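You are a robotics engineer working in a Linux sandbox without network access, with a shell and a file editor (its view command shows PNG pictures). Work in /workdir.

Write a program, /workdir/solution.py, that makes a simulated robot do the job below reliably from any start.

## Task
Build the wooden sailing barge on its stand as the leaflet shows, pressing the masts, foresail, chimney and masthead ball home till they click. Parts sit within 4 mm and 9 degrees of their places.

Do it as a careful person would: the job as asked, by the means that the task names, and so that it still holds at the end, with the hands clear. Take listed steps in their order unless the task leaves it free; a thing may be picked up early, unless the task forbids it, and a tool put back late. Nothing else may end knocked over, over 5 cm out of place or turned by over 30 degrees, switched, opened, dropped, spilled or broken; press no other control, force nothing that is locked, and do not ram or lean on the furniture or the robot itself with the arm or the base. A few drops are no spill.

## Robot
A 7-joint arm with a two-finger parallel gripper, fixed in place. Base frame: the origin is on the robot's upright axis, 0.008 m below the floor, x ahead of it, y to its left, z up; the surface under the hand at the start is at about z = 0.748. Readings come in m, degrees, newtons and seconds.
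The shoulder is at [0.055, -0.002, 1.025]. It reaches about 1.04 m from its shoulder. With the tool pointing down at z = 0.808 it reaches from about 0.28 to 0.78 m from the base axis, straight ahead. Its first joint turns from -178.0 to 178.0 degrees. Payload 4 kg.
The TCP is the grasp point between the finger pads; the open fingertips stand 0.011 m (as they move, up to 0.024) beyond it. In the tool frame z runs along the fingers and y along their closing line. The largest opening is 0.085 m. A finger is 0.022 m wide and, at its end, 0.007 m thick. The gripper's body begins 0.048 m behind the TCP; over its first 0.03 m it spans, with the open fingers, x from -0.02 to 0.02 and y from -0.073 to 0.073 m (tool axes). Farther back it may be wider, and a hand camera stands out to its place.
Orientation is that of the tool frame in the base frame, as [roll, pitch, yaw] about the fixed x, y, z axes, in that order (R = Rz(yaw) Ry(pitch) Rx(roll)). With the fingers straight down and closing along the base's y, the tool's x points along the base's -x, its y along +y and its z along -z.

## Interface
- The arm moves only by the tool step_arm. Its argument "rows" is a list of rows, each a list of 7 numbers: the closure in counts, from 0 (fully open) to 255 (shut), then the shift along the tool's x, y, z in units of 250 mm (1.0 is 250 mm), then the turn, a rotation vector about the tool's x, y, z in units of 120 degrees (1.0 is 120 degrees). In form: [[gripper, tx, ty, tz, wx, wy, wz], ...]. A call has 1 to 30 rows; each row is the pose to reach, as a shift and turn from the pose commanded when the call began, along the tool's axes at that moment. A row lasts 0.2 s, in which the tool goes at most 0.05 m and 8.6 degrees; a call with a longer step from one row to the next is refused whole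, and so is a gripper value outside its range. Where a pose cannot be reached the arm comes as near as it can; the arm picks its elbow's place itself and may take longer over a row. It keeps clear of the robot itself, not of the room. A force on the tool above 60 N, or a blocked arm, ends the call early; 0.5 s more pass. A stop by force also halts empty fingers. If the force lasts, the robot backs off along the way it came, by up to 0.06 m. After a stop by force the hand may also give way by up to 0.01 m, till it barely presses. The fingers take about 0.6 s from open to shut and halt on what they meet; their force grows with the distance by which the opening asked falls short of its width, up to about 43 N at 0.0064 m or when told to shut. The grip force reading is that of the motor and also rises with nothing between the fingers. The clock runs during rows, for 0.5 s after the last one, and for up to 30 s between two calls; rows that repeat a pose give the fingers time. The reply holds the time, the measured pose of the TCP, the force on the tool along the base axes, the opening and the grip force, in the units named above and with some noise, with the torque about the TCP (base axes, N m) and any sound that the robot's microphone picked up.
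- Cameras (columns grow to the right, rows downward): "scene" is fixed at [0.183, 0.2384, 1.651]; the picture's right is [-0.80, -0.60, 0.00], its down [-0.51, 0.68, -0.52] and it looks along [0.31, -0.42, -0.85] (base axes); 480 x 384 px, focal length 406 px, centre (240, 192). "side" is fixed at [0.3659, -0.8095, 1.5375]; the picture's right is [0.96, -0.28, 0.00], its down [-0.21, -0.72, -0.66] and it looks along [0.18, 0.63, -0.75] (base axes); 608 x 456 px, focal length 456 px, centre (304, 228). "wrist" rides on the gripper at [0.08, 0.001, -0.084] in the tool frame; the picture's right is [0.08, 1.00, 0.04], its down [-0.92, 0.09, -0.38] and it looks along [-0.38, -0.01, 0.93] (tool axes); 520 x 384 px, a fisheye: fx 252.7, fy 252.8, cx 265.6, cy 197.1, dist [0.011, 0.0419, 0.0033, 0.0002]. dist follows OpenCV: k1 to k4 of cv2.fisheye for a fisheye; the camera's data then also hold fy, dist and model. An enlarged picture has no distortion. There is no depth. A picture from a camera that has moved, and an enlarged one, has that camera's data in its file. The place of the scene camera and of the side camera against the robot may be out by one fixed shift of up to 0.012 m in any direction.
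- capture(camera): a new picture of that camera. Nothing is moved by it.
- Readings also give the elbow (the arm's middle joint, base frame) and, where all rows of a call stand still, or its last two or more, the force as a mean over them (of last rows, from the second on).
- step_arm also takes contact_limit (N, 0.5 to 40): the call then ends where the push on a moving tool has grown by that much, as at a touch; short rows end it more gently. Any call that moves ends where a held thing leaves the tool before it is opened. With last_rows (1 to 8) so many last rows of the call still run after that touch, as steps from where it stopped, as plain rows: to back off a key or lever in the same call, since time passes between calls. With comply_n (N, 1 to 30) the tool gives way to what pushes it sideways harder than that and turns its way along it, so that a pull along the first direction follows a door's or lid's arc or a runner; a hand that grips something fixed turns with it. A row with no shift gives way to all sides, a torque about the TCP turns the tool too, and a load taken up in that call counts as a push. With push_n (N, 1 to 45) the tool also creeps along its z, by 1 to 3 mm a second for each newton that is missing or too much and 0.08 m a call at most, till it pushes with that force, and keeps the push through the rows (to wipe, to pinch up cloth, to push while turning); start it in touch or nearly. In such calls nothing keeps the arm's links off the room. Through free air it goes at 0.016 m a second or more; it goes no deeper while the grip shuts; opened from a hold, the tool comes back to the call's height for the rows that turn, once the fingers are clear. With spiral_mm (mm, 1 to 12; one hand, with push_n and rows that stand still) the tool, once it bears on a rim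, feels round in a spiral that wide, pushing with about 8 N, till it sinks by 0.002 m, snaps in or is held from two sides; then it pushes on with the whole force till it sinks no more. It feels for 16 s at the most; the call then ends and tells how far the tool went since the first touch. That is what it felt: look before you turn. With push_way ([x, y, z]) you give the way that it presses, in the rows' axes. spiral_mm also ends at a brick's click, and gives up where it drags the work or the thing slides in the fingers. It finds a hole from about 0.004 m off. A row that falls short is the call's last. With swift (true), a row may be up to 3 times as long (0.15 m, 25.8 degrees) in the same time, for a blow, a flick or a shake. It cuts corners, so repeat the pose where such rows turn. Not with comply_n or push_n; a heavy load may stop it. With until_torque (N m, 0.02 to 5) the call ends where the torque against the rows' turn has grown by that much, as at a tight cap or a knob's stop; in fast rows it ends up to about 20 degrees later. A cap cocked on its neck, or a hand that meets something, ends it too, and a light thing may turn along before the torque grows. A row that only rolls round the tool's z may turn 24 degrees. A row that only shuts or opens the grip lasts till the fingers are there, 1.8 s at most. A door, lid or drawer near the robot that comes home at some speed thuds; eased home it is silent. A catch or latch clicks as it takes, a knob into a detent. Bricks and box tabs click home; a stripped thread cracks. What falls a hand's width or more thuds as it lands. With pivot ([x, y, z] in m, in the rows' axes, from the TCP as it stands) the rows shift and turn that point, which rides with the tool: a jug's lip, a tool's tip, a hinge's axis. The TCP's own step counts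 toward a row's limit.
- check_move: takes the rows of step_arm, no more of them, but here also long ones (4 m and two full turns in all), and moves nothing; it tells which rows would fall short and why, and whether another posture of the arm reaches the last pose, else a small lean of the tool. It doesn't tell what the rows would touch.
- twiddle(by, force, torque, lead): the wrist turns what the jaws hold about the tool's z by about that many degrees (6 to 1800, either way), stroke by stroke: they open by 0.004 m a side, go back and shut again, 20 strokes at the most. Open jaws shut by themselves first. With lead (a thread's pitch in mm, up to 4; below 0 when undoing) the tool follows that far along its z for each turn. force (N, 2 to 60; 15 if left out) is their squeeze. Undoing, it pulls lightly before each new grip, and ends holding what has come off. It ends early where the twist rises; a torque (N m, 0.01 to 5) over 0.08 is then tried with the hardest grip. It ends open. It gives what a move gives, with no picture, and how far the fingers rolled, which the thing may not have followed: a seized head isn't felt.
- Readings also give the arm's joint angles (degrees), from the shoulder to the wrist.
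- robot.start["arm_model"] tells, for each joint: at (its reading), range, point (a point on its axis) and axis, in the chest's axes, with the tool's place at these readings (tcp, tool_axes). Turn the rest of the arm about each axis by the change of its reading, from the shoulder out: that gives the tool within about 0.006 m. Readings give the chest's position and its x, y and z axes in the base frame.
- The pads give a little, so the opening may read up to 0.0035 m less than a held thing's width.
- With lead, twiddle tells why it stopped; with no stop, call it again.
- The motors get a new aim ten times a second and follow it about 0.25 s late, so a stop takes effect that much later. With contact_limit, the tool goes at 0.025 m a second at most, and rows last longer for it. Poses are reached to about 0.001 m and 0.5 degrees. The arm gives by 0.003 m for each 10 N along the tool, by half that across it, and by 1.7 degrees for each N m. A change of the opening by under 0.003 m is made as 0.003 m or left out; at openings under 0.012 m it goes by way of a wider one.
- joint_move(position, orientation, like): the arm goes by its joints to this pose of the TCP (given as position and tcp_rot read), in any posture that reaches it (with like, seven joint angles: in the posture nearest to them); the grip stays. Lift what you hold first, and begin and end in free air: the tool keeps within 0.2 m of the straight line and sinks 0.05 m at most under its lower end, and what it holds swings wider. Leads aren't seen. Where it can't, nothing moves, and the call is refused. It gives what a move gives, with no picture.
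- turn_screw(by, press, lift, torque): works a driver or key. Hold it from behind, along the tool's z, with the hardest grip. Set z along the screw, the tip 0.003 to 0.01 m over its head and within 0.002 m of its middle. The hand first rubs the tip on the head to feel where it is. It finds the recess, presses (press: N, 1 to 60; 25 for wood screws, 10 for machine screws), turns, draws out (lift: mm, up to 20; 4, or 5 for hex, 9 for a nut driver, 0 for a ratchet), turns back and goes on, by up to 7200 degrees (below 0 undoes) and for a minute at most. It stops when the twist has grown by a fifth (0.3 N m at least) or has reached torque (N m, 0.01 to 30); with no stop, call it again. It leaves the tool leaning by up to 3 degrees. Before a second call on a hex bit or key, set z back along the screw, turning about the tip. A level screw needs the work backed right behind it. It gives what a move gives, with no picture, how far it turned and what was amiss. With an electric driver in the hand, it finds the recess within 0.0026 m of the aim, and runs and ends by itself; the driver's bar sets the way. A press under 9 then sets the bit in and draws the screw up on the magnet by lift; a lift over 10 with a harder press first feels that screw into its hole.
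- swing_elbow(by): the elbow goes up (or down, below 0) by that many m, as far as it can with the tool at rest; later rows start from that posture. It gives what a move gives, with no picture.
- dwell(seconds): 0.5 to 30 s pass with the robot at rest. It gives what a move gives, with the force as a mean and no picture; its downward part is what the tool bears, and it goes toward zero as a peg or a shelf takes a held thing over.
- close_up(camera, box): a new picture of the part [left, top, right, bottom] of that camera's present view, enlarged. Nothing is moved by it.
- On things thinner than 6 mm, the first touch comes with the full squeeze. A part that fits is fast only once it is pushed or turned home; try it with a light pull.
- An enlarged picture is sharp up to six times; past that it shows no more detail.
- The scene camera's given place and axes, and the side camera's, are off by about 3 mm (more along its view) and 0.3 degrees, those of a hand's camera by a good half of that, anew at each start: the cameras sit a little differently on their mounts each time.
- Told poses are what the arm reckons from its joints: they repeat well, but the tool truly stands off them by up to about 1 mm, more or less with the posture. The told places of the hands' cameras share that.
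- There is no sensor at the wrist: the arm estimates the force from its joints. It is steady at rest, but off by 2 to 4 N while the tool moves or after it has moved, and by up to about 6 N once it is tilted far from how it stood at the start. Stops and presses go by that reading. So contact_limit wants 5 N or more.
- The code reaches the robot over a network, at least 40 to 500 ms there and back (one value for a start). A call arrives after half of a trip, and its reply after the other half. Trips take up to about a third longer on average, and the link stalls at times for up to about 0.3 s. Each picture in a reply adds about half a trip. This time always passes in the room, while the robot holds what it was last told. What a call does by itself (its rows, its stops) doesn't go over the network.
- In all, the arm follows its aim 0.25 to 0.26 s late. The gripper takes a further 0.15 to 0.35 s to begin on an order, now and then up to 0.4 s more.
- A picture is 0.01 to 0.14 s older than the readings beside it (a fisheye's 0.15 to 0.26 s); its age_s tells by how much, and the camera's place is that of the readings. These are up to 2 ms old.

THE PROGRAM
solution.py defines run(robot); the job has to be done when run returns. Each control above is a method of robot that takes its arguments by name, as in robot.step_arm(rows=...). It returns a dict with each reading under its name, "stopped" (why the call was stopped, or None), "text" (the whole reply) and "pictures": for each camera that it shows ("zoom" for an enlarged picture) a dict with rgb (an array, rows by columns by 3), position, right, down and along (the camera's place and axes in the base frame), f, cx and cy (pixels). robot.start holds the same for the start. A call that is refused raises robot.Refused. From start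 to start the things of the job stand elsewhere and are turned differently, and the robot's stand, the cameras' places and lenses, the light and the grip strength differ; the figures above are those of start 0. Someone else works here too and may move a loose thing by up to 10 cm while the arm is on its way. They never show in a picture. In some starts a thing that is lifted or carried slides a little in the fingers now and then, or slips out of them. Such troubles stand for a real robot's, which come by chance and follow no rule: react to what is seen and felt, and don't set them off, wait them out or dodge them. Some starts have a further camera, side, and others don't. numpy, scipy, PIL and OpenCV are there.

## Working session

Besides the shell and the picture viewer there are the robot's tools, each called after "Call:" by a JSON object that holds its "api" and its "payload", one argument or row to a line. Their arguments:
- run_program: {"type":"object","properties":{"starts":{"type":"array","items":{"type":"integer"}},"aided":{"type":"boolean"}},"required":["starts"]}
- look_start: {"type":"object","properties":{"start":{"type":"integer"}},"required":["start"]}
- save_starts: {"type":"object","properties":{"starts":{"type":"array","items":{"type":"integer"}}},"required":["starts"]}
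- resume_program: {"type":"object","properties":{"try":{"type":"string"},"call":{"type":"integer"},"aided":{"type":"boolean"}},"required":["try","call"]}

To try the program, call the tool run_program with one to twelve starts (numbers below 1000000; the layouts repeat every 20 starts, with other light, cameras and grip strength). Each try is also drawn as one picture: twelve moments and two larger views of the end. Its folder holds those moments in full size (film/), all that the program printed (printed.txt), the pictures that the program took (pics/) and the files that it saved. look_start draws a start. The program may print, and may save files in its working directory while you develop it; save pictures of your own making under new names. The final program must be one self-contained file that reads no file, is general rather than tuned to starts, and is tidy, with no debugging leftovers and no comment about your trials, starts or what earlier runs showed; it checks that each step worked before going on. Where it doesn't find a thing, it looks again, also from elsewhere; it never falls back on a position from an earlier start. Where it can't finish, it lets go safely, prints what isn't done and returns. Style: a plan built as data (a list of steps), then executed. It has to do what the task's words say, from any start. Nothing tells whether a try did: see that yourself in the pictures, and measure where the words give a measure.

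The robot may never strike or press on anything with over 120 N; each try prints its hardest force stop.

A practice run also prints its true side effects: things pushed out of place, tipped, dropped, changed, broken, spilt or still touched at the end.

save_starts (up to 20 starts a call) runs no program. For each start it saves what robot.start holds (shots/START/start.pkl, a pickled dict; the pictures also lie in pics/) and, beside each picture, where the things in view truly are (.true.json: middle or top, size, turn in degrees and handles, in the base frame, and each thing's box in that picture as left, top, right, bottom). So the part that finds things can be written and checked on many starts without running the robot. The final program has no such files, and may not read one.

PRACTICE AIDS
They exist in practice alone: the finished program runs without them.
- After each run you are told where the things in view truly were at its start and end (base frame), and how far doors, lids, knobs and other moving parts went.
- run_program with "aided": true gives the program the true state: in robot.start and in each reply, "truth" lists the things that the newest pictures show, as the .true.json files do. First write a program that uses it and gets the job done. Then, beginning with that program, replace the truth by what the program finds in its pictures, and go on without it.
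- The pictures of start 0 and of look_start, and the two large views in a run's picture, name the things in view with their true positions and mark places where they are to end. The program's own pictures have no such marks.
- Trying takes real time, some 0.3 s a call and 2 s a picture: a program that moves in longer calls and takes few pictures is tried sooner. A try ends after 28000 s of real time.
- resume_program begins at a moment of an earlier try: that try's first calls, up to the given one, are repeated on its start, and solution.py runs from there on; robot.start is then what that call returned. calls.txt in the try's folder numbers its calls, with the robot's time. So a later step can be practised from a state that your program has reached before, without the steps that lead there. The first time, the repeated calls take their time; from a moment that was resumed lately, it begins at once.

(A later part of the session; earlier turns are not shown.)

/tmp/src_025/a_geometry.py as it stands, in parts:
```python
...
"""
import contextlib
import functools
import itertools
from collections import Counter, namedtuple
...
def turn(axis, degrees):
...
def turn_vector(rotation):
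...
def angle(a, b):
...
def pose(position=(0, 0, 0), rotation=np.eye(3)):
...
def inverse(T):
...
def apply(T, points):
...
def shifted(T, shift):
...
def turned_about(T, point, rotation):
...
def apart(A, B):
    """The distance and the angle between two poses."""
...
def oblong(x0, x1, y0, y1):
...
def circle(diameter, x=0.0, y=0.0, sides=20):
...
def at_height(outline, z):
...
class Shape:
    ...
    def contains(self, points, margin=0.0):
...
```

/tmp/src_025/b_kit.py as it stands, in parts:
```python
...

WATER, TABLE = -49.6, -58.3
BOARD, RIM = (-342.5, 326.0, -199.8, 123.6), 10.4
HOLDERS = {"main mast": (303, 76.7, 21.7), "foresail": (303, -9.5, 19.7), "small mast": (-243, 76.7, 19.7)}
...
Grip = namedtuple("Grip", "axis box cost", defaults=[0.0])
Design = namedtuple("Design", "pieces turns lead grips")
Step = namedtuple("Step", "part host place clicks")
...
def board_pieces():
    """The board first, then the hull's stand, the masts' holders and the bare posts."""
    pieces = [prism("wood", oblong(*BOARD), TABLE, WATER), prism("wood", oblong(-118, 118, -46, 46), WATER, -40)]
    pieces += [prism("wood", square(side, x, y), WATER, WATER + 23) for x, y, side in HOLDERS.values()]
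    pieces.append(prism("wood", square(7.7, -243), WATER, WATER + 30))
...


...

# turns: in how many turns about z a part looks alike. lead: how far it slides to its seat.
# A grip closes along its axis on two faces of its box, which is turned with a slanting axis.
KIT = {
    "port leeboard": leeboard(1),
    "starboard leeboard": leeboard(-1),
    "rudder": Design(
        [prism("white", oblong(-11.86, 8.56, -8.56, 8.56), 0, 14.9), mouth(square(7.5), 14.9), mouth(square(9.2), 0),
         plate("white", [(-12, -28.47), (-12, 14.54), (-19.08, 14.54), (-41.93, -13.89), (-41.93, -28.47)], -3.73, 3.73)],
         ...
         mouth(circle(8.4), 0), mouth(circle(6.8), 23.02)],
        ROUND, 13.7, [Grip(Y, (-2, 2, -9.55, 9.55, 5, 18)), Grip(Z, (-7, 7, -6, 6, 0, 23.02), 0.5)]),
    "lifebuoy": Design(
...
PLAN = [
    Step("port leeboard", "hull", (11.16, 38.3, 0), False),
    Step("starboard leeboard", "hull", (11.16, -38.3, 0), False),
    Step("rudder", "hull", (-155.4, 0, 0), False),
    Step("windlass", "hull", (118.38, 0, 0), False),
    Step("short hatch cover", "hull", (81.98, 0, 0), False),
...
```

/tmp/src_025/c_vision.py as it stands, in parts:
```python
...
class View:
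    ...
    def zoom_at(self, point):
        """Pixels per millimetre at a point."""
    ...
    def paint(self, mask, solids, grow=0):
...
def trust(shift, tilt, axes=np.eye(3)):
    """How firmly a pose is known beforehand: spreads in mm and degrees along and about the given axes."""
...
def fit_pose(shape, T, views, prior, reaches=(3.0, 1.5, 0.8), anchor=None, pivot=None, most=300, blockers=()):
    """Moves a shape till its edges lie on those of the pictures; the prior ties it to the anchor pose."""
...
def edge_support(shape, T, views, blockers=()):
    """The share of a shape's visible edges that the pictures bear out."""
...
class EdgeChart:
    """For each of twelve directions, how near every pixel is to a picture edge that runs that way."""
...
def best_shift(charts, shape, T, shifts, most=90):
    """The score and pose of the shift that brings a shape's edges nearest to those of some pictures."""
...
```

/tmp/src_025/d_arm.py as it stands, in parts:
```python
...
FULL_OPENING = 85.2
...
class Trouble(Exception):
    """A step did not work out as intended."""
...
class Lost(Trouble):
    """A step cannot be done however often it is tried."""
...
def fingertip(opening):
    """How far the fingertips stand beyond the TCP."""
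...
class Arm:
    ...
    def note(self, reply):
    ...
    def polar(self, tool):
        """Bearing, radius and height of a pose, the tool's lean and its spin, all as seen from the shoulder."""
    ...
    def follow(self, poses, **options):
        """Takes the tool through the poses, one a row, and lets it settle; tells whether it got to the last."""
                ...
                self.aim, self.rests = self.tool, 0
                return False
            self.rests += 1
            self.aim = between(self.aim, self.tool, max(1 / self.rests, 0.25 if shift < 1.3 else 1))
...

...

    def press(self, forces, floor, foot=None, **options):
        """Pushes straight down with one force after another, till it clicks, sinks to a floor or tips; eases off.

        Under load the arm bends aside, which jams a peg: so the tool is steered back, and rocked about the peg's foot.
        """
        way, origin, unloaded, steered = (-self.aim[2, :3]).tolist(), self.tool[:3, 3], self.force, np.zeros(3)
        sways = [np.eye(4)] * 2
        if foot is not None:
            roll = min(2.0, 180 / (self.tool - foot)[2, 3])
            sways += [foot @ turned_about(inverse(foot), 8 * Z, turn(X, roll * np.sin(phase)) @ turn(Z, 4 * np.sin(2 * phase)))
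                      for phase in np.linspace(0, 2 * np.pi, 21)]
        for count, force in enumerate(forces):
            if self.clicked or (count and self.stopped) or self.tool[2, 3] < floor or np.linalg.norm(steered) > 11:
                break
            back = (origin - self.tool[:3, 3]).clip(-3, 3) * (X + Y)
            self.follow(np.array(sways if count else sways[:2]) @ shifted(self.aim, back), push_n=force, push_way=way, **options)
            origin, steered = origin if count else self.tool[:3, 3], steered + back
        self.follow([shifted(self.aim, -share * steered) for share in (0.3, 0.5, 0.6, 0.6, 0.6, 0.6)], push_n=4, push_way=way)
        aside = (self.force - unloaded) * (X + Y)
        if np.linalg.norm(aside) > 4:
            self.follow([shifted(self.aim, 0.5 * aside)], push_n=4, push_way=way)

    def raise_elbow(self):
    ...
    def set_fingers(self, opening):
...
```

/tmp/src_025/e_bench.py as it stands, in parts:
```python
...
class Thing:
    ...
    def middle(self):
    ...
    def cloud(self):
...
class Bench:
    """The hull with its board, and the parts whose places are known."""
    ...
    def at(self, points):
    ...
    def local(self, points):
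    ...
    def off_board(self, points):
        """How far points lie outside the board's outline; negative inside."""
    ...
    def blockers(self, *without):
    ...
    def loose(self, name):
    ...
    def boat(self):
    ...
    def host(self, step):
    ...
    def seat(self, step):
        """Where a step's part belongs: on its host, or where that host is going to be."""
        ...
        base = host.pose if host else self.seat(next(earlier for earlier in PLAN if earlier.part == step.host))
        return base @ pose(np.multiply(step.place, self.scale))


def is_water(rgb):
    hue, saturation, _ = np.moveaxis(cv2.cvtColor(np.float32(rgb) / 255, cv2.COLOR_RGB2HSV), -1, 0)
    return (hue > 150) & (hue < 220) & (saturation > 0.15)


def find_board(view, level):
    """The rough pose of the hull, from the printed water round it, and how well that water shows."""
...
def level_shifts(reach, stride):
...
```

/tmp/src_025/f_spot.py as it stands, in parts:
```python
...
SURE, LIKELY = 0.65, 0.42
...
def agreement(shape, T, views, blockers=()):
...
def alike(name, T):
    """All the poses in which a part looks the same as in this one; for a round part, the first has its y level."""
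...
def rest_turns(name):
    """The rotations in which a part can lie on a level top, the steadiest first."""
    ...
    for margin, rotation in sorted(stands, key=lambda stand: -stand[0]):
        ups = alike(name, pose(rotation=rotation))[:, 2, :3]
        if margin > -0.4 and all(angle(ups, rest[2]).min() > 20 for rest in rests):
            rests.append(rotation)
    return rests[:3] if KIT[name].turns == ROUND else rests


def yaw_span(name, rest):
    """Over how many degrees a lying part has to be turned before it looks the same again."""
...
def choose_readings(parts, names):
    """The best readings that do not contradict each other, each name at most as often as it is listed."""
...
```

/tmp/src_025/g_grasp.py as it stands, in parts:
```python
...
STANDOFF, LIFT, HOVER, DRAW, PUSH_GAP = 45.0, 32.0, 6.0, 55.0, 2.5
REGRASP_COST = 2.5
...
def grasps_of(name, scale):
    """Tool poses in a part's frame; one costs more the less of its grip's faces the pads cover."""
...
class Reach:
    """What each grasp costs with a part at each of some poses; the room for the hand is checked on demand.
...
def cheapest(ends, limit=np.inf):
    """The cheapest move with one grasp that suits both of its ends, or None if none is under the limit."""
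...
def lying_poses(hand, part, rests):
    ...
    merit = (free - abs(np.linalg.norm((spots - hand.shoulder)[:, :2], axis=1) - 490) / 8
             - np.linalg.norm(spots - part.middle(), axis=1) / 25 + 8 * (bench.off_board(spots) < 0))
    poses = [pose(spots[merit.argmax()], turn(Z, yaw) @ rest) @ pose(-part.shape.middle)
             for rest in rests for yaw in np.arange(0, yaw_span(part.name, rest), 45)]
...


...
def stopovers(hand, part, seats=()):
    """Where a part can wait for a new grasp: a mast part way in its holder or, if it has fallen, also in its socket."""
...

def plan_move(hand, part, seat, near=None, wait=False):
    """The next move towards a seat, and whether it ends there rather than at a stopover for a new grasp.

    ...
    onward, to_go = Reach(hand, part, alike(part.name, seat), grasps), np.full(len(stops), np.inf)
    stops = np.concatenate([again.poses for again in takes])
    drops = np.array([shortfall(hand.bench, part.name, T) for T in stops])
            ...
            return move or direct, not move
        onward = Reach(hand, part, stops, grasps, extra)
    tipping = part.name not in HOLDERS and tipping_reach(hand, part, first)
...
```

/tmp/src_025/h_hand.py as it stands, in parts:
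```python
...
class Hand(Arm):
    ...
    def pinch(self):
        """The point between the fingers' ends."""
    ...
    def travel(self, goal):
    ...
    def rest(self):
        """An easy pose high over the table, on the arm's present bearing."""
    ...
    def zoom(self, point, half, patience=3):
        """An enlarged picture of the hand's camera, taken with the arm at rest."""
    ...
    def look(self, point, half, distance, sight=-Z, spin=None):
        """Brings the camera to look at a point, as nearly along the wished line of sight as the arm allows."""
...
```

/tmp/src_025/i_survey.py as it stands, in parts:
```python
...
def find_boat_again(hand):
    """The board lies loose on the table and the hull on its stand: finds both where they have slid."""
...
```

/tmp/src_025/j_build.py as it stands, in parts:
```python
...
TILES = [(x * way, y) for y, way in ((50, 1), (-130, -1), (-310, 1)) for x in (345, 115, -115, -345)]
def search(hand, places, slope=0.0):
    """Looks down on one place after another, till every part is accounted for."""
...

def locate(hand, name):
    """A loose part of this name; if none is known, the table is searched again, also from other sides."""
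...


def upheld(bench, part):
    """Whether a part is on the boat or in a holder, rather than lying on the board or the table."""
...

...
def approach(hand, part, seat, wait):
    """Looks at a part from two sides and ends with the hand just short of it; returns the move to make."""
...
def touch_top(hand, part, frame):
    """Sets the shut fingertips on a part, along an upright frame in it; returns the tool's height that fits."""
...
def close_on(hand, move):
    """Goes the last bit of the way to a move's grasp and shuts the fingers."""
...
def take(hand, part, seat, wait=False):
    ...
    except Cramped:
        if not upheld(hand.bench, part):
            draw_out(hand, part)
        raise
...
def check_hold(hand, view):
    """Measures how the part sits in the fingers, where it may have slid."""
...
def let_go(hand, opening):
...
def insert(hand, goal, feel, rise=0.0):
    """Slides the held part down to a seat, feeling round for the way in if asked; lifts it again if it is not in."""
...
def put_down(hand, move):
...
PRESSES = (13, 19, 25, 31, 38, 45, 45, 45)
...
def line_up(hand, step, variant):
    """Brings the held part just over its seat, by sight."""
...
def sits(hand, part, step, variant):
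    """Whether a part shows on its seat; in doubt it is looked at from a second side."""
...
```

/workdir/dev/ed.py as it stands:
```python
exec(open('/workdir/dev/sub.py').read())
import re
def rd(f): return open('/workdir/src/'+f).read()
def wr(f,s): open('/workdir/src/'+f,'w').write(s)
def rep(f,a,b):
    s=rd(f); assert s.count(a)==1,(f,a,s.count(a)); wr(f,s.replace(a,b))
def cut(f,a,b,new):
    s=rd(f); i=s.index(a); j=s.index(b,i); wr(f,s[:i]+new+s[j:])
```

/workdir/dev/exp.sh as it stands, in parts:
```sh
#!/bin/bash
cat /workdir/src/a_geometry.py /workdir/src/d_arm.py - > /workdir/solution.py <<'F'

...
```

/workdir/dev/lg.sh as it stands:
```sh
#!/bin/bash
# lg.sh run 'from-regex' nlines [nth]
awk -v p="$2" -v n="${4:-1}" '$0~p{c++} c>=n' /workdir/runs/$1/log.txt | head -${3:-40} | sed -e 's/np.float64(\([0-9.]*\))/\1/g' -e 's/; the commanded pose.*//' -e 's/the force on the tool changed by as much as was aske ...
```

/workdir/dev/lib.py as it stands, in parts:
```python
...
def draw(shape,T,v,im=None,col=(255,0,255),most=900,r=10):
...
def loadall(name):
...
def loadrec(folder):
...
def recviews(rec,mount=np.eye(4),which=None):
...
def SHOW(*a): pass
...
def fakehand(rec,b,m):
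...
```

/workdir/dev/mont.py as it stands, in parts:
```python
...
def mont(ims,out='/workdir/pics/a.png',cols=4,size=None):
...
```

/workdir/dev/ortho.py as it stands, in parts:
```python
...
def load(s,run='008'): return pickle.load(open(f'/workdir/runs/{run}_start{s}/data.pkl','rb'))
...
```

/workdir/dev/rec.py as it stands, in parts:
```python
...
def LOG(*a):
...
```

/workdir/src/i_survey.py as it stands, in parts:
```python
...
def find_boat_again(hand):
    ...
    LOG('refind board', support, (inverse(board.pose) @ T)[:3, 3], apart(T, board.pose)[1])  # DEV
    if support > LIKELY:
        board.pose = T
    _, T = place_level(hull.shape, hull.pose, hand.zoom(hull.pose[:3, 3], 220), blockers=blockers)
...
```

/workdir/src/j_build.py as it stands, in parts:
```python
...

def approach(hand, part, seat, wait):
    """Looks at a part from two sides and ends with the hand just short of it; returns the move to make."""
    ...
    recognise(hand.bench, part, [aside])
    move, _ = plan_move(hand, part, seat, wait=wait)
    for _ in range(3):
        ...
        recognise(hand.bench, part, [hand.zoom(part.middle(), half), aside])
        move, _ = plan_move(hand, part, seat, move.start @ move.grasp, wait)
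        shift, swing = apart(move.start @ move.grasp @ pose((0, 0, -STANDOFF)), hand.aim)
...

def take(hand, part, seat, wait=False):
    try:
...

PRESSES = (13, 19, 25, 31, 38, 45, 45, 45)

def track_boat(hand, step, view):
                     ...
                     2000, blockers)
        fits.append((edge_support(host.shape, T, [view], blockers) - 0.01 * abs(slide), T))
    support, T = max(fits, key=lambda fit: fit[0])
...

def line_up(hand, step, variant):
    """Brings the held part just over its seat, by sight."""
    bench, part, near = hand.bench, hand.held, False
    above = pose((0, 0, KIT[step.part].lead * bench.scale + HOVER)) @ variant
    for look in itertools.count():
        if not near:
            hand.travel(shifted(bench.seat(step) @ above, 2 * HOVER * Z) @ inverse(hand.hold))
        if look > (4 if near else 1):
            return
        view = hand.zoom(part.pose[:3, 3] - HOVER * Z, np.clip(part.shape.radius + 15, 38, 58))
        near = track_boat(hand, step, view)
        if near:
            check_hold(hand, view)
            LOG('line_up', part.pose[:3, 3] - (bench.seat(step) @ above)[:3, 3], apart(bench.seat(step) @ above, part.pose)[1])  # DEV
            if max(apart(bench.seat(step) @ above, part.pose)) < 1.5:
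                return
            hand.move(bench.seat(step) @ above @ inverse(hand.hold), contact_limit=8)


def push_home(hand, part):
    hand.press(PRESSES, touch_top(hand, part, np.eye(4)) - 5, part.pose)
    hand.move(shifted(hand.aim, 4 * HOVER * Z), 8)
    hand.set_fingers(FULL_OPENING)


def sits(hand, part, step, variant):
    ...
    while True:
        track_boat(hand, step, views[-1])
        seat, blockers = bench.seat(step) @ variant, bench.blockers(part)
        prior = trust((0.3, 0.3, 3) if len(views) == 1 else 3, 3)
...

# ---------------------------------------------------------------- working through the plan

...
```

```bash
cd /workdir && cat >> dev/lib.py <<'EOF'
def state(run,call,tag=None):
    """hand, bench, part, record of the last SHOW at or before a call"""
    d='/workdir/runs/'+run; T,k,m=pickle.load(open(d+'/cal.pkl','rb')); b=Bench(T,k); rec=loadrec(d)
    S=[s for s in loadall(d+'/show.pkl') if s[1]<=call and tag in(None,s[0])][-1]
    for n,P,seated in S[6]:
        t=Thing(n,b.shapes[n],P,1.); t.seated=seated; b.parts.append(t)
    for t in b.parts:
        if t.seated and t.name=='rudder': b.hull.pose=t.pose@pose(-np.multiply(PLAN[2].place,k))
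    p=min((t for t in b.parts if t.name==S[3]),key=lambda t:apart(t.pose,S[4])[0]); p.before=p.pose; p.pose=S[4]
    h=fakehand(rec,b,m); r=[x[2] for x in rec[:S[1]+1] if 'position' in x[2]][-1]; h.note(r); h.aim=h.tool
    return h,b,p,S,rec
EOF
cat > /tmp/d1.py <<'EOF'
exec(open('/workdir/dev/lib.py').read())
h,b,p,S,rec=state('025_start42',732)
g=grasps_of(p.name,b.scale); seat=b.seat(PLAN[16])
print(b.local(p.pose[:3,3]), (inverse(b.hull.pose)@p.pose)[:3,0])
for nm,T in (('start',p.pose),('seat',seat)):
    r=Reach(h,p,T[None],g); print(nm,np.isfinite(r.costs).sum()); m=cheapest([r]); print(m and (m.cost,h.polar(m.start@m.grasp).round()))
st=stopovers(h,p,[seat]); print(b.local(st[0][:3,3]))
for T in st:
    a=cheapest([Reach(h,p,p.pose[None],g),Reach(h,p,T[None],g)]); c=cheapest([Reach(h,p,T[None],g),Reach(h,p,seat[None],g)])
    if a or c: print(T[2,:3].round(1),T[:2,0].round(1),a and round(a.cost,1),c and round(c.cost,1))
EOF
python3 /tmp/d1.py; grep -n "inspect barrel 1 0.73" -B12 runs/025_start42/log.txt | cut -c1-150 | grep -v close_up
```

```text
[ 71.55 -80.35 -48.98] [-0.05  1.    0.09]
start 548
None
seat 2473
(np.float64(2.5754733273197423e-06), array([ -4., 570., 960.,  -0.,  -0.,  91.]))
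[ 125.51 -136.49  -42.09]
[-1.  0.  0.] [0. 0.] None 2.6
[-1.  0.  0.] [-0.  0.] None 3.8
[-1.  0.  0.] [-0. -0.] None 2.5
[-1.  0.  0.] [-0. -0.] None 2.6
[-1.  0.  0.] [ 0. -0.] None 5.8
[0.1 0.  1. ] [1. 0.] None 0.0
[0.1 0.  1. ] [0.7 0.7] None 0.0
[0.1 0.  1. ] [0. 1.] None 0.0
[0.1 0.  1. ] [-0.7  0.7] None 0.0
[0.1 0.  1. ] [-1.  0.] None 0.0
[0.1 0.  1. ] [-0.7 -0.7] None 0.0
[0.1 0.  1. ] [-0. -1.] None 0.0
[0.1 0.  1. ] [ 0.7 -0.7] None 0.0
760-host long hatch cover [0.85 0.71 0.8 ] [0.25 0.41 0.  ] boat [-2.62 -0.71  0.  ]
762-watch [-0.27 -0.31 -0.82]
763-hold barrel [0.89, 0.77] [170, 145] 0.84 slid [-0.06 -0.29 -0.03] turned [-0.42 -0.34 -0.64] vs truth 
764-line_up [-0.09 -0.92  0.02] 0.23
765-  #526 step_arm 9 {'contact_limit': 6} t 1023.20 [631.2  72.1 836.8] F [0.4, 0.4, 1.9] op 18.5 j [42, 67, 29, 60, 22, 79, -121] mean force: [0.42,
766-insert barrel off [ 0.74 -0.3   0.99]
767-  #527 step_arm 3  t 1024.90 [631.2  72.7 834.2] F [1.3, 0.0, -2.5] op 31.1 j [42, 68, 29, 60, 22, 79, -121] mean force: [0.97, 0.15, -1.01]
768-  #528 step_arm 5  t 1026.60 [629.1 108.6 861.8] F [1.9, 0.6, -1.4] op 31.1 j [43, 67, 29, 54, 21, 86, -119] mean force: [2.08, 0.77, -1.16]
769-  #529 step_arm 3  t 1028.70 [629.  108.5 861.7] F [1.8, 0.5, -1.4] op 85.1 j [43, 67, 29, 54, 21, 86, -119] mean force: [1.96, 0.56, -1.28]
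771-host long hatch cover [0.82 0.85 0.79] [-0.2   3.11  0.  ] boat [-5.79 -0.81  0.01]
772:inspect barrel 1 0.73 [-0.47 -0.05  4.  ] [ 0.33 -5.02  1.94]
```

```bash
cd /workdir && for s in 58 61; do dev/lg.sh 025_start$s '^STEP main mast' 400 | grep -E "^(STEP|TROUBLE|line_up|insert|host main|inspect)" | cut -c1-120 | sed 's/boat.*//'; done; grep -h "^inspect main" runs/018_*/log.txt runs/025_*/log.txt | sed 's/  */ /g' | cut -c19-; grep -n "host main" -B1 runs/025_start58/log.txt | grep close_up | head -4
```

```text
STEP main mast
line_up [-0.99 -1.06 13.61] 0.11
line_up [1.23 -0.36 -0.28] 0.09
insert main mast off [0.03 0.07 3.09]
inspect main mast 1 0.32 [-0.01 0.04 1.43] [-0.05 -0.19 -1.27]
inspect main mast 2 0.41 [0.57 0.27 1.15] [0.04 -0.29 -1.21]
STEP small mast
line_up [-0.3 0.18 13.79] 0.32
line_up [1.02 -0.63 -0.27] 0.20
insert small mast off [0.04 0.6 2.25]
inspect small mast 1 0.91 [0.19 0.28 0.02] [-0.15 0. 0.86]
STEP topsail
host main mast [0.5 0.39 0.5 ] [0.56 -0.26 0. ] 
host main mast [0.45 0.43 0.44] [-0.74 -1.29 0. ] 
insert topsail off [0.66 -0.17 1.76]
host main mast [0.36 0.31 0.35] [0.93 -0.86 0. ] 
inspect topsail 1 0.84 [-0.07 0.05 3.24] [-1.23 -1.35 -0.32]
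host main mast [0.47 0.35 0.2 ] [0.29 0.13 0. ] 
inspect topsail 2 0.80 [-0.35 0.14 1.37] [-0.98 -0.28 -0.32]
STEP masthead ball
host main mast [0.71 0.59 0.27] [-0.74 0.07 0. ] 
line_up [0.79 -0.04 11.79] 0.62
host main mast [0.72 0.57 0.28] [0.23 0.09 0. ] 
line_up [-0.18 -0.32 0.6 ] 0.68
insert masthead ball off [-0.02 0.21 -0.16]
host main mast [0.74 0.3 0.33] [-0.08 -0.29 0. ] 
inspect masthead ball 1 0.98 [-0.27 0.1 -0.53] [-0.17 -4.01 -0.12]
STEP main mast
line_up [-0.4 2.55 13.17] 0.98
line_up [-0.84 -0.62 0.21] 0.67
insert main mast off [0.37 0.86 2.76]
inspect main mast 1 0.46 [0.08 0.02 0.28] [-0.01 -0.1 0.25]
STEP small mast
line_up [-0.83 -0.06 12.26] 0.14
line_up [-0.8 -0.21 0.25] 0.09
insert small mast off [0.61 -0.03 1.6 ]
inspect small mast 1 0.89 [0.12 -0.04 -0.07] [0.15 0.02 0.36]
STEP topsail
host main mast [0.42 0.14 0.32] [-0.55 -0.02 0. ] 
host main mast [0.41 0.13 0.21] [-0.63 0.14 0. ] 
insert topsail off [0.58 -0.13 3.52]
host main mast [0.45 0.41 0.38] [-0.71 0.29 0. ] 
inspect topsail 1 0.88 [-0.03 0.12 1.64] [0.2 -0.39 0.03]
STEP masthead ball
host main mast [0.6 0.23 0.23] [-0.2 -0.08 0. ] 
line_up [-0.86 0.9 13.62] 9.42
host main mast [0.71 0.24 0.38] [-0.13 0.17 0. ] 
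line_up [-0.48 -1.07 0.22] 0.31
insert masthead ball off [0.44 0.13 3.26]
host main mast [0.65 0.53 0.48] [0.75 -0.64 0. ] 
inspect masthead ball 1 0.89 [-0.06 -0.15 0.59] [1.64 -0.18 -0.01]
1 0.78 [-0.14 0. 0.19] [-0.13 0.01 0.14]
1 0.60 [0.01 0.14 0.99] [-0.03 -0.09 -0.58]
1 0.71 [-0.1 0.02 0.6 ] [ 0.07 -0.04 0.06]
1 0.79 [-0.04 0.05 0.76] [ 0.02 -0.03 0.41]
1 0.72 [0. 0.21 1.23] [ 0.04 -0.1 -0.14]
1 0.74 [0.01 0. 0.54] [-0.01 -0.05 -0.11]
1 0.78 [0.01 0.05 1.11] [-0.05 -0. 0.05]
1 0.74 [-0.07 0.06 0.8 ] [ 0.1 -0.09 0.29]
1 0.63 [-0.02 0.03 1.13] [ 0.01 0.07 -0.01]
1 0.68 [-0.09 0.02 0.7 ] [-0.01 -0.08 2.43]
1 0.58 [0. 0.09 1.03] [0.07 0.04 1.42]
1 0.76 [-0.02 -0.04 0.83] [-0.07 -0.03 -0.87]
1 0.49 [ 0.17 -0.03 -1.26] [-0.36 0.07 -0.09]
1 0.78 [-0.09 0.03 0.58] [ 0.05 -0.07 0.18]
1 0.60 [0.02 0.01 0.68] [ 0. -0.03 -0.12]
1 0.32 [-0.01 0.04 1.43] [-0.05 -0.19 -1.27]
2 0.41 [0.57 0.27 1.15] [ 0.04 -0.29 -1.21]
1 0.46 [0.08 0.02 0.28] [-0.01 -0.1 0.25]
1 0.77 [-0.13 -0.08 0.72] [-0.15 -0.13 -0.25]
1 0.71 [-0.01 0.01 1.12] [-0.04 -0.02 0.32]
1 0.61 [ 0.02 0.06 -0.05] [ 0.03 -0.06 0.2 ]
832-  #531 close_up wrist
844-  #540 close_up wrist
861-  #553 close_up wrist
874-  #562 close_up wrist
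```

```bash
cd /workdir && cat > /tmp/d2.py <<'EOF'
exec(open('/workdir/dev/lib.py').read())
import re
ims=[]
for run in ('025_start58','025_start61'):
    L=open(f'/workdir/runs/{run}/log.txt').read().split('\n')
    ns=[int(re.search(r'#(\d+)',L[i-1]).group(1)) for i,l in enumerate(L) if l.startswith('host main')]
    h,b,p,S,rec=state(run,ns[2]); V=recviews(rec,h.mount,ns[:4]); m=b.host(PLAN[16])
    for n in (ns[0],ns[2],ns[3]):
        v=V[n]; im=draw(m.shape,m.pose,v,most=500,r=12); ims.append(im)
        bl=b.blockers(m,b.board)
        T=fit_pose(m.shape,m.pose,[v],trust((1,1,.3),(.5,.5,4)),(4,2,1.2,.6),m.pose,np.zeros(3),2000,bl)
        print(n,edge_support(m.shape,m.pose,[v],bl),edge_support(m.shape,T,[v],bl),(inverse(m.pose)@T)[:3,3],turn_vector((inverse(m.pose)@T)[:3,:3]))
mont(ims,cols=3,size=430)
EOF
python3 /tmp/d2.py
```

```text
531 0.25042178915801144 0.30591517642033533 [ 0.05 -1.49  0.01] [-0.66  0.03 -1.77]
553 0.2266473466172282 0.315176567546982 [ 0.16 -0.33  0.01] [-0.53  0.06  0.35]
562 0.403633646616785 0.6982468866989041 [-0.43  0.61  0.13] [-0.13 -0.01  2.75]
648 0.3921564033244921 0.4368016197883648 [-0.02 -0.44  0.04] [ 0.35  0.01 -1.18]
678 0.3042380595111105 0.3981600166609977 [-0.04 -0.47  0.  ] [ 0.06 -0.    1.51]
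704 0.3737964051053483 0.5191482978990319 [ 0.4  -0.37  0.  ] [-0.04 -0.06  2.49]
```

View /workdir/pics/a.png

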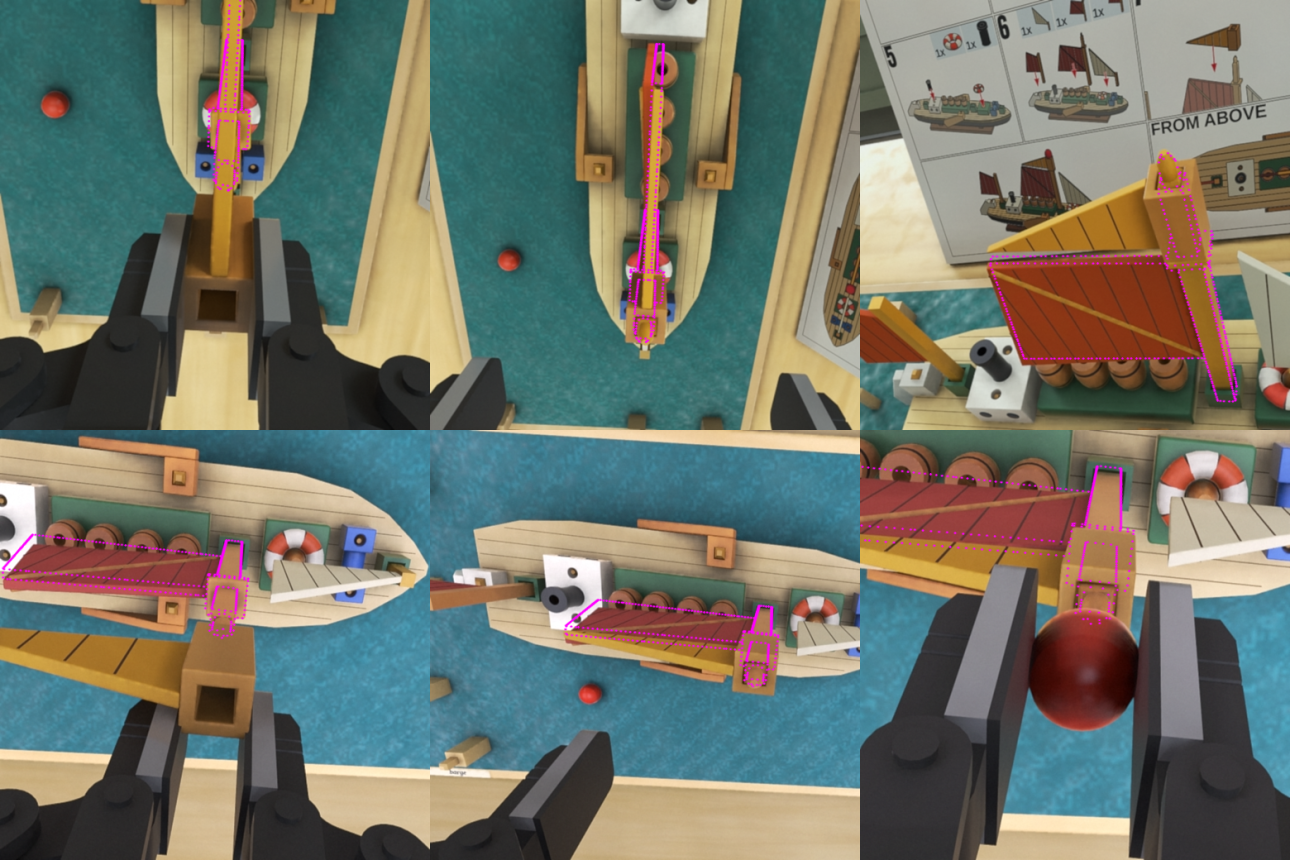

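```bash
cd /workdir; awk '/def press/,/def raise_elbow/' /tmp/src_018/d_arm.py; awk '/^def push_home/,/^def sits/' /tmp/src_018/j_build.py;  awk '/^def fit_part/,/^def carry_out/' /tmp/src_018/j_build.py | tail -24; diff -rq src /tmp/src_025
```

```text
    def press(self, forces, floor, stir=0.0, **options):
        """Pushes straight down with one force after another, till it clicks, sinks to a floor or tips; eases off.

        Under load the arm bends aside, which would jam a peg: so the tool is steered back, and stirred if asked.
        """
        way, origin, unloaded, steered = (-self.aim[2, :3]).tolist(), self.tool[:3, 3], self.force, np.zeros(3)
        ring = [0 * X] * 2 + (list(at_height(circle(2 * stir, sides=10), 0)) if stir else []) + [0 * X]
        for force in forces:
            if self.clicked or self.tool[2, 3] < floor or np.linalg.norm((self.force - unloaded)[:2]) > 6.5:
                break
            back = (origin - self.tool[:3, 3]).clip(-3, 3) * (X + Y)
            self.follow([shifted(self.aim, back + offset) for offset in ring], push_n=force, push_way=way, **options)
            steered += back
        self.follow([shifted(self.aim, -share * steered) for share in (0.3, 0.5, 0.7, 0.8, 0.8, 0.8)], push_n=4, push_way=way)

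    def raise_elbow(self):
def push_home(hand, part):
    hand.press(PRESSES, touch_top(hand, part, np.eye(4)) - 5, STIR)
    hand.move(shifted(hand.aim, 4 * HOVER * Z), 8)
    hand.set_fingers(FULL_OPENING)


def slide_boat(hand, part, offset):
    """Draws the boat with its newest part along the stand, till it lies by an offset ahead of its proper place."""
    bench = hand.bench
    boat, way = {part, *bench.boat()}, (bench.at(offset * X) - bench.hull.pose[:3, 3]) * (X + Y)
    moves = (cheapest([Reach(hand, thing, alike(thing.name, thing.pose), grasps_of(thing.name, bench.scale))])
             for thing in boat if thing.name in HANDLES and np.linalg.norm(way) > 3.5)
    move = min(filter(None, moves), key=lambda move: move.cost, default=None)
    if move:
        hand.travel(move.start @ move.grasp @ pose((0, 0, -STANDOFF)))
        close_on(hand, move)
        before = hand.tool
        for _ in range(2):
            hand.move(shifted(before, way), 3, contact_limit=15)
        LOG('slide', way, (hand.tool - before)[:3, 3], move.cost, move.width)  # DEV
        for thing in boat:
            thing.pose = shifted(thing.pose, (hand.tool - before)[:3, 3] * (X + Y))
        let_go(hand, move.opening)
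        hand.set_fingers(FULL_OPENING)
        find_boat_again(hand)


def sits(hand, part, step, variant):
        raise Trouble("it does not go onto its seat")
    if step.clicks and not hand.clicked and np.linalg.norm((hand.pinch() - part.pose[:3, 3])[:2]) < 10:
        hand.press(PRESSES, (bench.seat(step) @ variant @ inverse(hand.hold))[2, 3] - 3, STIR)
    let_go(hand, move.release)
    hand.set_fingers(FULL_OPENING)
    for pushes in itertools.count():
        if not sits(hand, part, step, variant) and not hand.clicked:
            raise Trouble("it did not stay on its seat")
        if hand.clicked or not step.clicks:
            break
        if pushes == 4:
            raise Lost("it does not click home")
        if pushes and step.host == "hull" and abs(step.place[0]) > CRADLE:
            slide_boat(hand, part, -np.sign(step.place[0]) * 28)
            part.pose = bench.seat(step) @ variant
        push_home(hand, part)
    part.pose, part.seated, hand.clicked = bench.seat(step) @ variant, True, False
    for _ in range(2):
        with contextlib.suppress(Trouble):
            slide_boat(hand, part, 0)
    return True


def carry_out(hand, action, step):
```

```bash
cd /workdir && grep -n "STIR\b" /tmp/src_018/j_build.py | head -1; cat > /tmp/e3.py <<'EOF'
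exec(open('/workdir/dev/ed.py').read())
cut('d_arm.py','    def press(self','        self.follow([shifted(self.aim, -share','''    def press(self, forces, floor, foot=None, **options):
        """Pushes straight down with one force after another, till it clicks, sinks to a floor or tips; eases off.

        Under load the arm bends aside, which jams a peg: so the tool is steered back and stirred a little,
        or rocked about the peg's foot where that is given.
        """
        way, origin, unloaded, steered = (-self.aim[2, :3]).tolist(), self.tool[:3, 3], self.force, np.zeros(3)
        if foot is None:
            sways = [pose(shift) for shift in at_height(circle(1.6, sides=10), 0)]
        else:
            roll = min(2.0, 180 / (self.tool - foot)[2, 3])
            sways = [foot @ turned_about(inverse(foot), 8 * Z, turn(X, roll * np.sin(phase)) @ turn(Z, 4 * np.sin(2 * phase)))
                     for phase in np.arange(20) * np.pi / 10]
        for count, force in enumerate(forces):
            tipping = np.linalg.norm(steered) > 11 or (foot is None and np.linalg.norm((self.force - unloaded)[:2]) > 7)
            if self.clicked or self.tool[2, 3] < floor or tipping or (count and self.stopped):
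                break
            back = (origin - self.tool[:3, 3]).clip(-3, 3) * (X + Y)
            rows = np.array([pose(), pose(), *(sways if count else []), pose()]) @ shifted(self.aim, back)
            self.follow(rows, push_n=force, push_way=way, **options)
            origin, steered = origin if count else self.tool[:3, 3], steered + back
''')
rep('a_geometry.py','import contextlib\n','import contextlib\nimport copy\n')
# drop
rep('b_kit.py','Design = namedtuple("Design", "pieces turns lead grips")','Design = namedtuple("Design", "pieces turns lead grips drops", defaults=[(0,)])')
rep('b_kit.py','''# turns: in how many turns about z a part looks alike. lead: how far it slides to its seat.
# A grip''','''# turns: in how many turns about z a part looks alike. lead: how far it slides to its seat.
# drops: how far short of its seat it may be let go.
# A grip''')
rep('b_kit.py','Grip(Z, (-7, 7, -6, 6, 0, 23.02), 0.5)]),','Grip(Z, (-7, 7, -6, 6, 0, 23.02), 0.5)], (0, 5.5)),')
rep('b_kit.py','WATER, TABLE = -49.6, -58.3','WATER, TABLE, STAND = -49.6, -58.3, 118.0')
rep('b_kit.py','oblong(-118, 118, -46, 46)','oblong(-STAND, STAND, -46, 46)')
rep('f_spot.py','''        ups = alike(name, pose(rotation=rotation))[:, 2, :3]
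        if margin > -0.4 and all(angle(ups, rest[2]).min() > 20 for rest in rests):
            rests.append(rotation)''','''        turns = alike(name, pose(rotation=rotation))[:, :3, :3]
        if margin > -0.4 and all(angle(turns[:, 2], rest[2]).min() > 20 for rest in rests):
            rests.append(turns[0])''')
# foresight
rep('e_bench.py','''        return base @ pose(np.multiply(step.place, self.scale))
''','''        return base @ pose(np.multiply(step.place, self.scale))

    def foreseen(self, step):
        """The bench as it will be when a step's turn has come."""
        later = copy.copy(self)
        built = [Thing(earlier.part, self.shapes[earlier.part], self.seat(earlier)) for earlier in PLAN[:PLAN.index(step)]]
        later.parts = built + [part for part in self.parts if all(part.name != other.name for other in built)]
        return later
''')
rep('g_grasp.py','''             - np.linalg.norm(spots - part.middle(), axis=1) / 25 + 8 * (bench.off_board(spots) < 0))''','''             - np.linalg.norm(spots - part.middle(), axis=1) / 25 + 8 * (bench.off_board(spots) < 0)
             - np.maximum(bench.local(spots)[:, 1] + 125 + part.shape.radius, 0) / 3)''')
cut('g_grasp.py','def plan_move(hand','    stops = np.concatenate([again.poses','''def seating_reach(hand, part, seat, grasps):
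    drops = KIT[part.name].drops
    poses = np.concatenate([alike(part.name, shifted(seat, drop * Z)) for drop in drops])
    return Reach(hand, part, poses, grasps, np.repeat(drops, KIT[part.name].turns) / 10)


def plan_move(hand, part, seat, near=None, later=None):
    """The next move towards a seat, and whether it ends there rather than at a stopover for a new grasp.

    Grasps like the tool pose near are preferred. With later, the hand at the bench as it is going to be,
    the part goes to a stopover that will suit then.
    """
    grasps = grasps_of(part.name, hand.bench.scale)
    first, start = (None, []) if hand.held else (grasps, [Reach(hand, part, alike(part.name, part.pose), grasps)])
    if near is not None:
        start[0].costs += np.minimum(sum(angle(start[0].tools[..., :3, k], near[:3, k]) for k in (0, 2)) / 80, 0.6)
    direct = None if later else cheapest(start + [seating_reach(hand, part, seat, first)])
    if direct and direct.cost < REGRASP_COST + 2:
        return direct, True
    stops = stopovers(hand, part, [seat])
    takes = [Reach(later or hand, part, alike(part.name, T), grasps) for T in stops]
    onward, to_go = seating_reach(later or hand, part, seat, grasps), np.full(len(stops), np.inf)
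''')
rep('g_grasp.py','onward = Reach(hand, part, stops, grasps, extra)','onward = Reach(later or hand, part, stops, grasps, extra)')
s=rd('j_build.py')
s=s.replace('def approach(hand, part, seat, wait):','def approach(hand, part, seat, later):').replace('seat, wait=wait)','seat, later=later)').replace('move.start @ move.grasp, wait)','move.start @ move.grasp, later)').replace('def take(hand, part, seat, wait=False):','def take(hand, part, seat, later=None):').replace('approach(hand, part, seat, wait)','approach(hand, part, seat, later)')
wr('j_build.py',s)
rep('i_survey.py','''    if support > LIKELY:
        board.pose = T''','''    if support > LIKELY and np.greater(apart(T, board.pose), (4, 1)).any():
        board.pose = T''')
cut('j_build.py','PRESSES = (13','    bench = hand.bench\n    host, place','''PRESSES = (11, 15, 20, 25, 31, 38, 45, 45, 45)


def track_boat(hand, step, view):
    """Shifts the boat to where a picture shows a step's host; tells whether it does show near its last place."""
''')
rep('j_build.py','- 0.01 * abs(slide), T))','- 0.03 * abs(slide), T))')
rep('j_build.py','''        find_boat_again(hand)
        return False
    for thing''','''        return False
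    for thing''')
cut('j_build.py','def line_up(hand','def sits(hand','''def line_up(hand, step, variant):
    """Brings the held part just over its seat, by sight."""
    bench, part = hand.bench, hand.held
    above = pose((0, 0, KIT[step.part].lead * bench.scale + HOVER)) @ variant

    def picture():
        return hand.zoom(part.pose[:3, 3] - HOVER * Z, np.clip(part.shape.radius + 15, 38, 58))

    for looked_round in (False, True):
        hand.travel(shifted(bench.seat(step) @ above, 2 * HOVER * Z) @ inverse(hand.hold))
        view = picture()
        if track_boat(hand, step, view) or looked_round:
            break
        find_boat_again(hand)
    for _ in range(4):
        check_hold(hand, view)
        LOG('line_up', part.pose[:3, 3] - (bench.seat(step) @ above)[:3, 3], apart(bench.seat(step) @ above, part.pose)[1])  # DEV
        if max(apart(bench.seat(step) @ above, part.pose)) < 1.5:
            return
        hand.move(bench.seat(step) @ above @ inverse(hand.hold), contact_limit=8)
        view = picture()
        track_boat(hand, step, view)


''')
rep('j_build.py','''        track_boat(hand, step, views[-1])
        seat, blockers''','''        if not track_boat(hand, step, views[-1]) and len(views) == 1:
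            find_boat_again(hand)
        seat, blockers''')
cut('j_build.py','# ---------------------------------------------------------------- working through','def carry_out','''def grip_in_place(hand, part):
    """Shuts the fingers on a part that is on the boat, by preference over the stand; returns the move."""
    reach = Reach(hand, part, alike(part.name, part.pose), grasps_of(part.name, hand.bench.scale))
    reach.costs += np.maximum(abs(hand.bench.local(reach.tools[..., :3, 3])[..., 0]) - STAND, 0) / 8
    move = cheapest([reach])
    if move is None:
        raise Trouble("there is no room to grasp it")
    LOG('regrip', part.name, move.cost, hand.polar(move.start @ move.grasp).round(), 'tip', apply(move.grasp, (0, 0, fingertip(move.width))).round())  # DEV
    hand.travel(move.start @ move.grasp @ pose((0, 0, -STANDOFF)))
    close_on(hand, move)
    return move


def urge(hand, part, gripping, rocking):
    """One more try at pressing a part home, in a new grip or with the fingertips on its top."""
    foot = part.pose if rocking else None
    if gripping:
        move = grip_in_place(hand, part)
        hand.press(PRESSES, hand.tool[2, 3] - 9, foot)
        let_go(hand, move.opening)
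    else:
        hand.press(PRESSES, touch_top(hand, part, np.eye(4)) - 5, foot)
        hand.move(shifted(hand.aim, 4 * HOVER * Z), 8)
    hand.set_fingers(FULL_OPENING)


def make_fast(hand, part, step, variant):
    """Checks that a part that has been let go is on its seat, and presses it ever harder if it has yet to click."""
    tries = [(False, False), (True, True), (False, True), (True, True), (False, True)]
    while True:
        if not sits(hand, part, step, variant) and not hand.clicked:
            raise Trouble("it did not stay on its seat")
        if hand.clicked or not step.clicks:
            return
        if not tries:
            raise Trouble("it does not click home")
        urge(hand, part, *tries.pop(0))


def straighten(hand, mast, step):
    """Pressing can shift the hull on its stand: takes it by a mast that is home, and shifts it back."""
    bench = hand.bench

    def astray():
        return (mast.pose[:3, 3] - bench.at(step.place)) * (X + Y)

    for _ in range(2):
        LOG('astray', astray())  # DEV
        if np.linalg.norm(astray()) < 2.5:
            return
        move = grip_in_place(hand, mast)
        hand.move(shifted(hand.aim, -astray()), 1.5, contact_limit=15)
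        let_go(hand, move.opening)
        hand.set_fingers(FULL_OPENING)
        find_boat_again(hand)


# ---------------------------------------------------------------- working through the plan

def in_the_way(later, part, step):
    """Whether a loose part lies where the growing boat would cover it or shut it in."""
    bench = later.bench
    x, y, _ = bench.local(part.cloud()).T
    if upheld(bench, part) or y.max() < -130:
        return False
    if ((x > -225) & (x < 185) & (y > -62)).any():
        return True
    try:
        return plan_move(later, part, bench.seat(step))[0].cost > 8
    except Trouble:
        return True


def set_aside(hand, step):
    """Takes a step's part out of the boat's way, if it lies there."""
    later = copy.copy(hand)
    later.bench = hand.bench.foreseen(step)
    part = next((part for part in hand.bench.loose(step.part) if in_the_way(later, part, step)), None)
    if part:
        take(hand, part, hand.bench.seat(step), later)
        put_down(hand, plan_move(hand, part, hand.bench.seat(step), later=later)[0])
    return True


def fit_part(hand, step):
    """One go at a step; tells whether the part is seated, rather than put down for a new grasp."""
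    bench, part = hand.bench, locate(hand, step)
    take(hand, part, bench.seat(step))
    for feel in (False, False, True):
        move, final = plan_move(hand, part, bench.seat(step))
        if not final:
            put_down(hand, move)
            return False
        offset = inverse(bench.seat(step)) @ move.goal
        variant = pose(rotation=offset[:3, :3])
        line_up(hand, step, variant)
        if insert(hand, bench.seat(step) @ offset, feel, offset[2, 3]):
            break
    else:
        raise Trouble("it does not go onto its seat")
    if step.clicks and not hand.clicked:
        on_axis = np.linalg.norm((hand.pinch() - part.pose[:3, 3])[:2]) < 10
        hand.press(PRESSES if on_axis else PRESSES[:1], (bench.seat(step) @ variant @ inverse(hand.hold))[2, 3] - 3)
    let_go(hand, move.release)
    hand.set_fingers(FULL_OPENING)
    make_fast(hand, part, step, variant)
    part.pose, part.seated, hand.clicked = bench.seat(step) @ variant, True, False
    if part.name in HOLDERS:
        with contextlib.suppress(Trouble, hand.robot.Refused):
            straighten(hand, part, step)
    return True


''')
EOF
python3 /tmp/e3.py; grep -n "wait" src/*.py
```

```text
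249:STIR = 1.0
src/g_grasp.py:157:    """Where a part can wait for a new grasp: a mast part way in its holder or, if it has fallen, also in its socket."""
```

```bash
cd /workdir && cat > /tmp/e4.py <<'EOF'
exec(open('/workdir/dev/ed.py').read())
rep('d_arm.py','circle(1.6, sides=10)','circle(2.0, sides=10)')
cut('j_build.py','def locate(hand','def upheld','''def search_boat(hand, step, x):
    """Looks from two sides at a stretch of the boat, for a step's part that has dropped onto its seat or the deck."""
    bench, name = hand.bench, step.part
    shape, hull, blockers = bench.shapes[name], bench.hull.pose, bench.blockers()
    place = apply(hull, (x, 0, 10))
    views = [hand.look(place, 70 + shape.radius, 300, hull[:3, :3] @ sight, 0) for sight in ((-0.25, 0, -1), (0.25, 0.3, -1))]
    for view, twin in itertools.product(views, bench.boat()):
        if twin.name == name:
            view.paint(view.covered, [twin.cloud()])
    charts = [EdgeChart(view, 2.0 * view.zoom_at(place)) for view in views]
    turns = [turn(Z, yaw) @ rest for rest in rest_turns(name) for yaw in np.arange(0, yaw_span(name, rest), 15)]
    trials, shifts = [], level_shifts(26, 2)
    for R, along, across, level in itertools.product(turns, (-30, 30), (-24, 24), (0, 7, 15)):
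        lying = pose((x + along, across, level - ((shape.corners - shape.middle) @ R[2]).min()), R) @ pose(-shape.middle)
        trials.append(best_shift(charts, shape, hull @ lying, shifts))
    readings = []
    for T in [bench.seat(step)] + [T for _, T in sorted(trials, key=lambda trial: -trial[0])[:25]]:
        T = fit_pose(shape, T, views, trust(8, 15), (4.0, 3.0, 2.0, 1.2, 0.8), blockers=blockers)
        sunk = sum(other.contains(apply(inverse(at) @ T, shape.cloud), -1).mean() for other, at in blockers)
        readings.append(Thing(name, shape, T, agreement(shape, T, views, blockers) - sunk))
    best = max(readings, key=lambda part: part.score)  # DEV
    LOG('search boat', x, name, best.score, apply(inverse(hull), best.middle()), best.pose[2, :3]); SHOW('boat', views, best)  # DEV
    bench.parts += choose_readings([part for part in readings if part.score > 0.6], [name])


def locate(hand, step):
    """A loose part for a step; if none is known, the table and the boat are searched again, also from other sides."""
    bench, name = hand.bench, step.part
    for offset, slope in (((0, 0), 0), ((60, -60), 0.4), ((-60, 40), -0.4)):
        if not bench.loose(name):
            places = [bench.last_loss, *bench.at(at_height(np.add(TILES, offset), WATER))]
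            search(hand, sorted(places, key=lambda place: np.linalg.norm(place - bench.last_loss)), slope)
        for x in sorted((-110, 0, 110), key=lambda x: abs(x - bench.local(bench.last_loss)[0])):
            if not bench.loose(name):
                search_boat(hand, step, x + offset[0] / 3)
    if not bench.loose(name):
        raise Lost("it is not to be found")
    return max(bench.loose(name), key=lambda part: (upheld(bench, part), part.score))


''')
rep('j_build.py','''        if not upheld(hand.bench, part):
            draw_out''','''        if not (upheld(hand.bench, part) and (part.name in HOLDERS or apart(part.pose, seat)[0] < 25)):
            draw_out''')
EOF
python3 /tmp/e4.py && ./build.sh dev && (timeout 550 python3 dev/sim.py 40 49 > /tmp/s1.txt 2>&1 & timeout 550 python3 dev/sim.py 0 9 > /tmp/s2.txt 2>&1; wait; cat /tmp/s2.txt /tmp/s1.txt | cut -c1-330)
```

```text
2154 solution.py
0 takes 22 54s [('topsai', 7.2), ('barrel', 4.8), ('chimne', 5.6)] []
1 takes 19 19s [('topsai', 5.5)] []
2 takes 22 34s [('port l', 6.3), ('TIP', 28.0), ('starbo', 10.7)] []
3 takes 21 17s [('port l', 13.1), ('port l', 8.1)] []
4 takes 19 16s [('starbo', 10.2)] []
5 takes 21 22s [('port l', 13.9), ('port l', 7.8)] []
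6 takes 20 27s [('starbo', 9.5)] []
7 takes 20 18s [('port l', 10.8), ('port l', 4.9), ('DRAGch', 99.0)] []
8 takes 21 23s [('topsai', 5.8), ('port l', 5.0), ('chimne', 5.1)] []
9 takes 21 74s [('starbo', 6.6), ('barrel', 5.8), ('barrel', 5.8)] []
40 takes 26 41s [('topsai', 5.5), ('port l', 5.0), ('starbo', 14.9), ('TIP', 28.0), ('starbo', 12.9), ('TIP', 14.0), ('starbo', 5.8), ('TIP', 28.0), ('barrel', 5.7), ('chimne', 4.8)] []
41 takes 21 28s [('starbo', 8.2), ('topsai', 5.7), ('port l', 7.9)] []
42 takes 22 29s [('topsai', 7.7), ('port l', 15.7), ('port l', 8.3)] []
43 takes 20 26s [('starbo', 7.6), ('barrel', 4.9), ('chimne', 5.3)] []
44 takes 23 36s [('starbo', 7.7), ('rudder', 7.7), ('TIP', 14.0), ('windla', 5.7)] []
45 takes 20 22s [('starbo', 8.4)] []
46 takes 21 32s [('starbo', 7.2), ('barrel', 5.3), ('chimne', 7.8)] []
47 takes 20 25s [('starbo', 7.4), ('barrel', 6.4)] []
48 takes 20 33s [('starbo', 13.0), ('starbo', 10.2), ('chimne', 4.8), ('topsai', 4.7)] []
49 takes 20 22s [('windla', 5.1), ('barrel', 4.7)] []
```

```bash
cd /workdir && cat > /tmp/d3.py <<'EOF'
exec(open('/workdir/dev/lib.py').read())
for run,n in (('025_start42',418),('025_start59',431)):
    h,b,p,S,rec=state(run,n,'recognise')
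    m,f=plan_move(h,p,b.seat(PLAN[10]))
    print(p.name,f,m.cost,h.polar(m.start@m.grasp).round(),h.polar(m.goal@m.grasp).round(),'centre in tool',apply(inverse(m.grasp),(0,0,11.5*b.scale))-(0,0,fingertip(m.width)),(m.goal-b.seat(PLAN[10]))[2,3])
EOF
python3 /tmp/d3.py; python3 dev/sim.py 0 0 v | grep -E "barrel|chimney" | cut -c1-200
```

```text
barrel True 3.9471181967730185 [-18. 481. 775.  32.  -5. -99.] [  7. 575. 835. -60.   5. -94.] centre in tool [ 3.   0.  -3.5] 5.5
barrel True 3.736156454756323 [  -5.  531.  768.   30.  -12. -112.] [ -6. 643. 827.  57. -19.  72.] centre in tool [ 3.   0.  -3.5] 5.5
take barrel cost 4.84 width 19.10 opening 31.10 polar [-43. 679. 788.  16.   4. -78.] put [-20. 636. 845.  58. -47.  51.] axis [0. 1. 0.] tip [-3.  0. 11.]
take barrel cost 0.08 width 19.10 opening 31.10 polar [ 23. 399. 778.   0.   0. -59.] put [-17. 642. 851.   0.   0. -72.] axis [0. 1. 0.] tip [0. 0. 4.]
take barrel cost 0.06 width 19.10 opening 31.10 polar [ -51.  557.  778.    0.    0. -110.] put [-15. 635. 851.   0.   0. -74.] axis [0. 1. 0.] tip [0. 0. 4.]
take barrel cost 0.44 width 19.10 opening 31.10 polar [  8. 309. 779.  -1.   7.   6.] put [-13. 630. 852.   7.   2. -76.] axis [0. 1. 0.] tip [1. 0. 5.]
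take chimney cost 5.60 width 16.34 opening 28.34 polar [ -52.  703.  778.    3.   -1. -109.] put [-49. 523. 778.  -4.  -0.  94.] axis [0. 1. 0.] tip [ 4.  0. 20.]
take chimney cost 2.60 width 16.34 opening 28.34 polar [-50. 523. 778.  11.   1. -85.] put [ -8. 618. 852. -74. -11. -81.] axis [0. 1. 0.] tip [-3.  0. 18.]
0 takes 22 54s [('topsai', 7.2), ('barrel', 4.8), ('chimne', 5.6)] []
```

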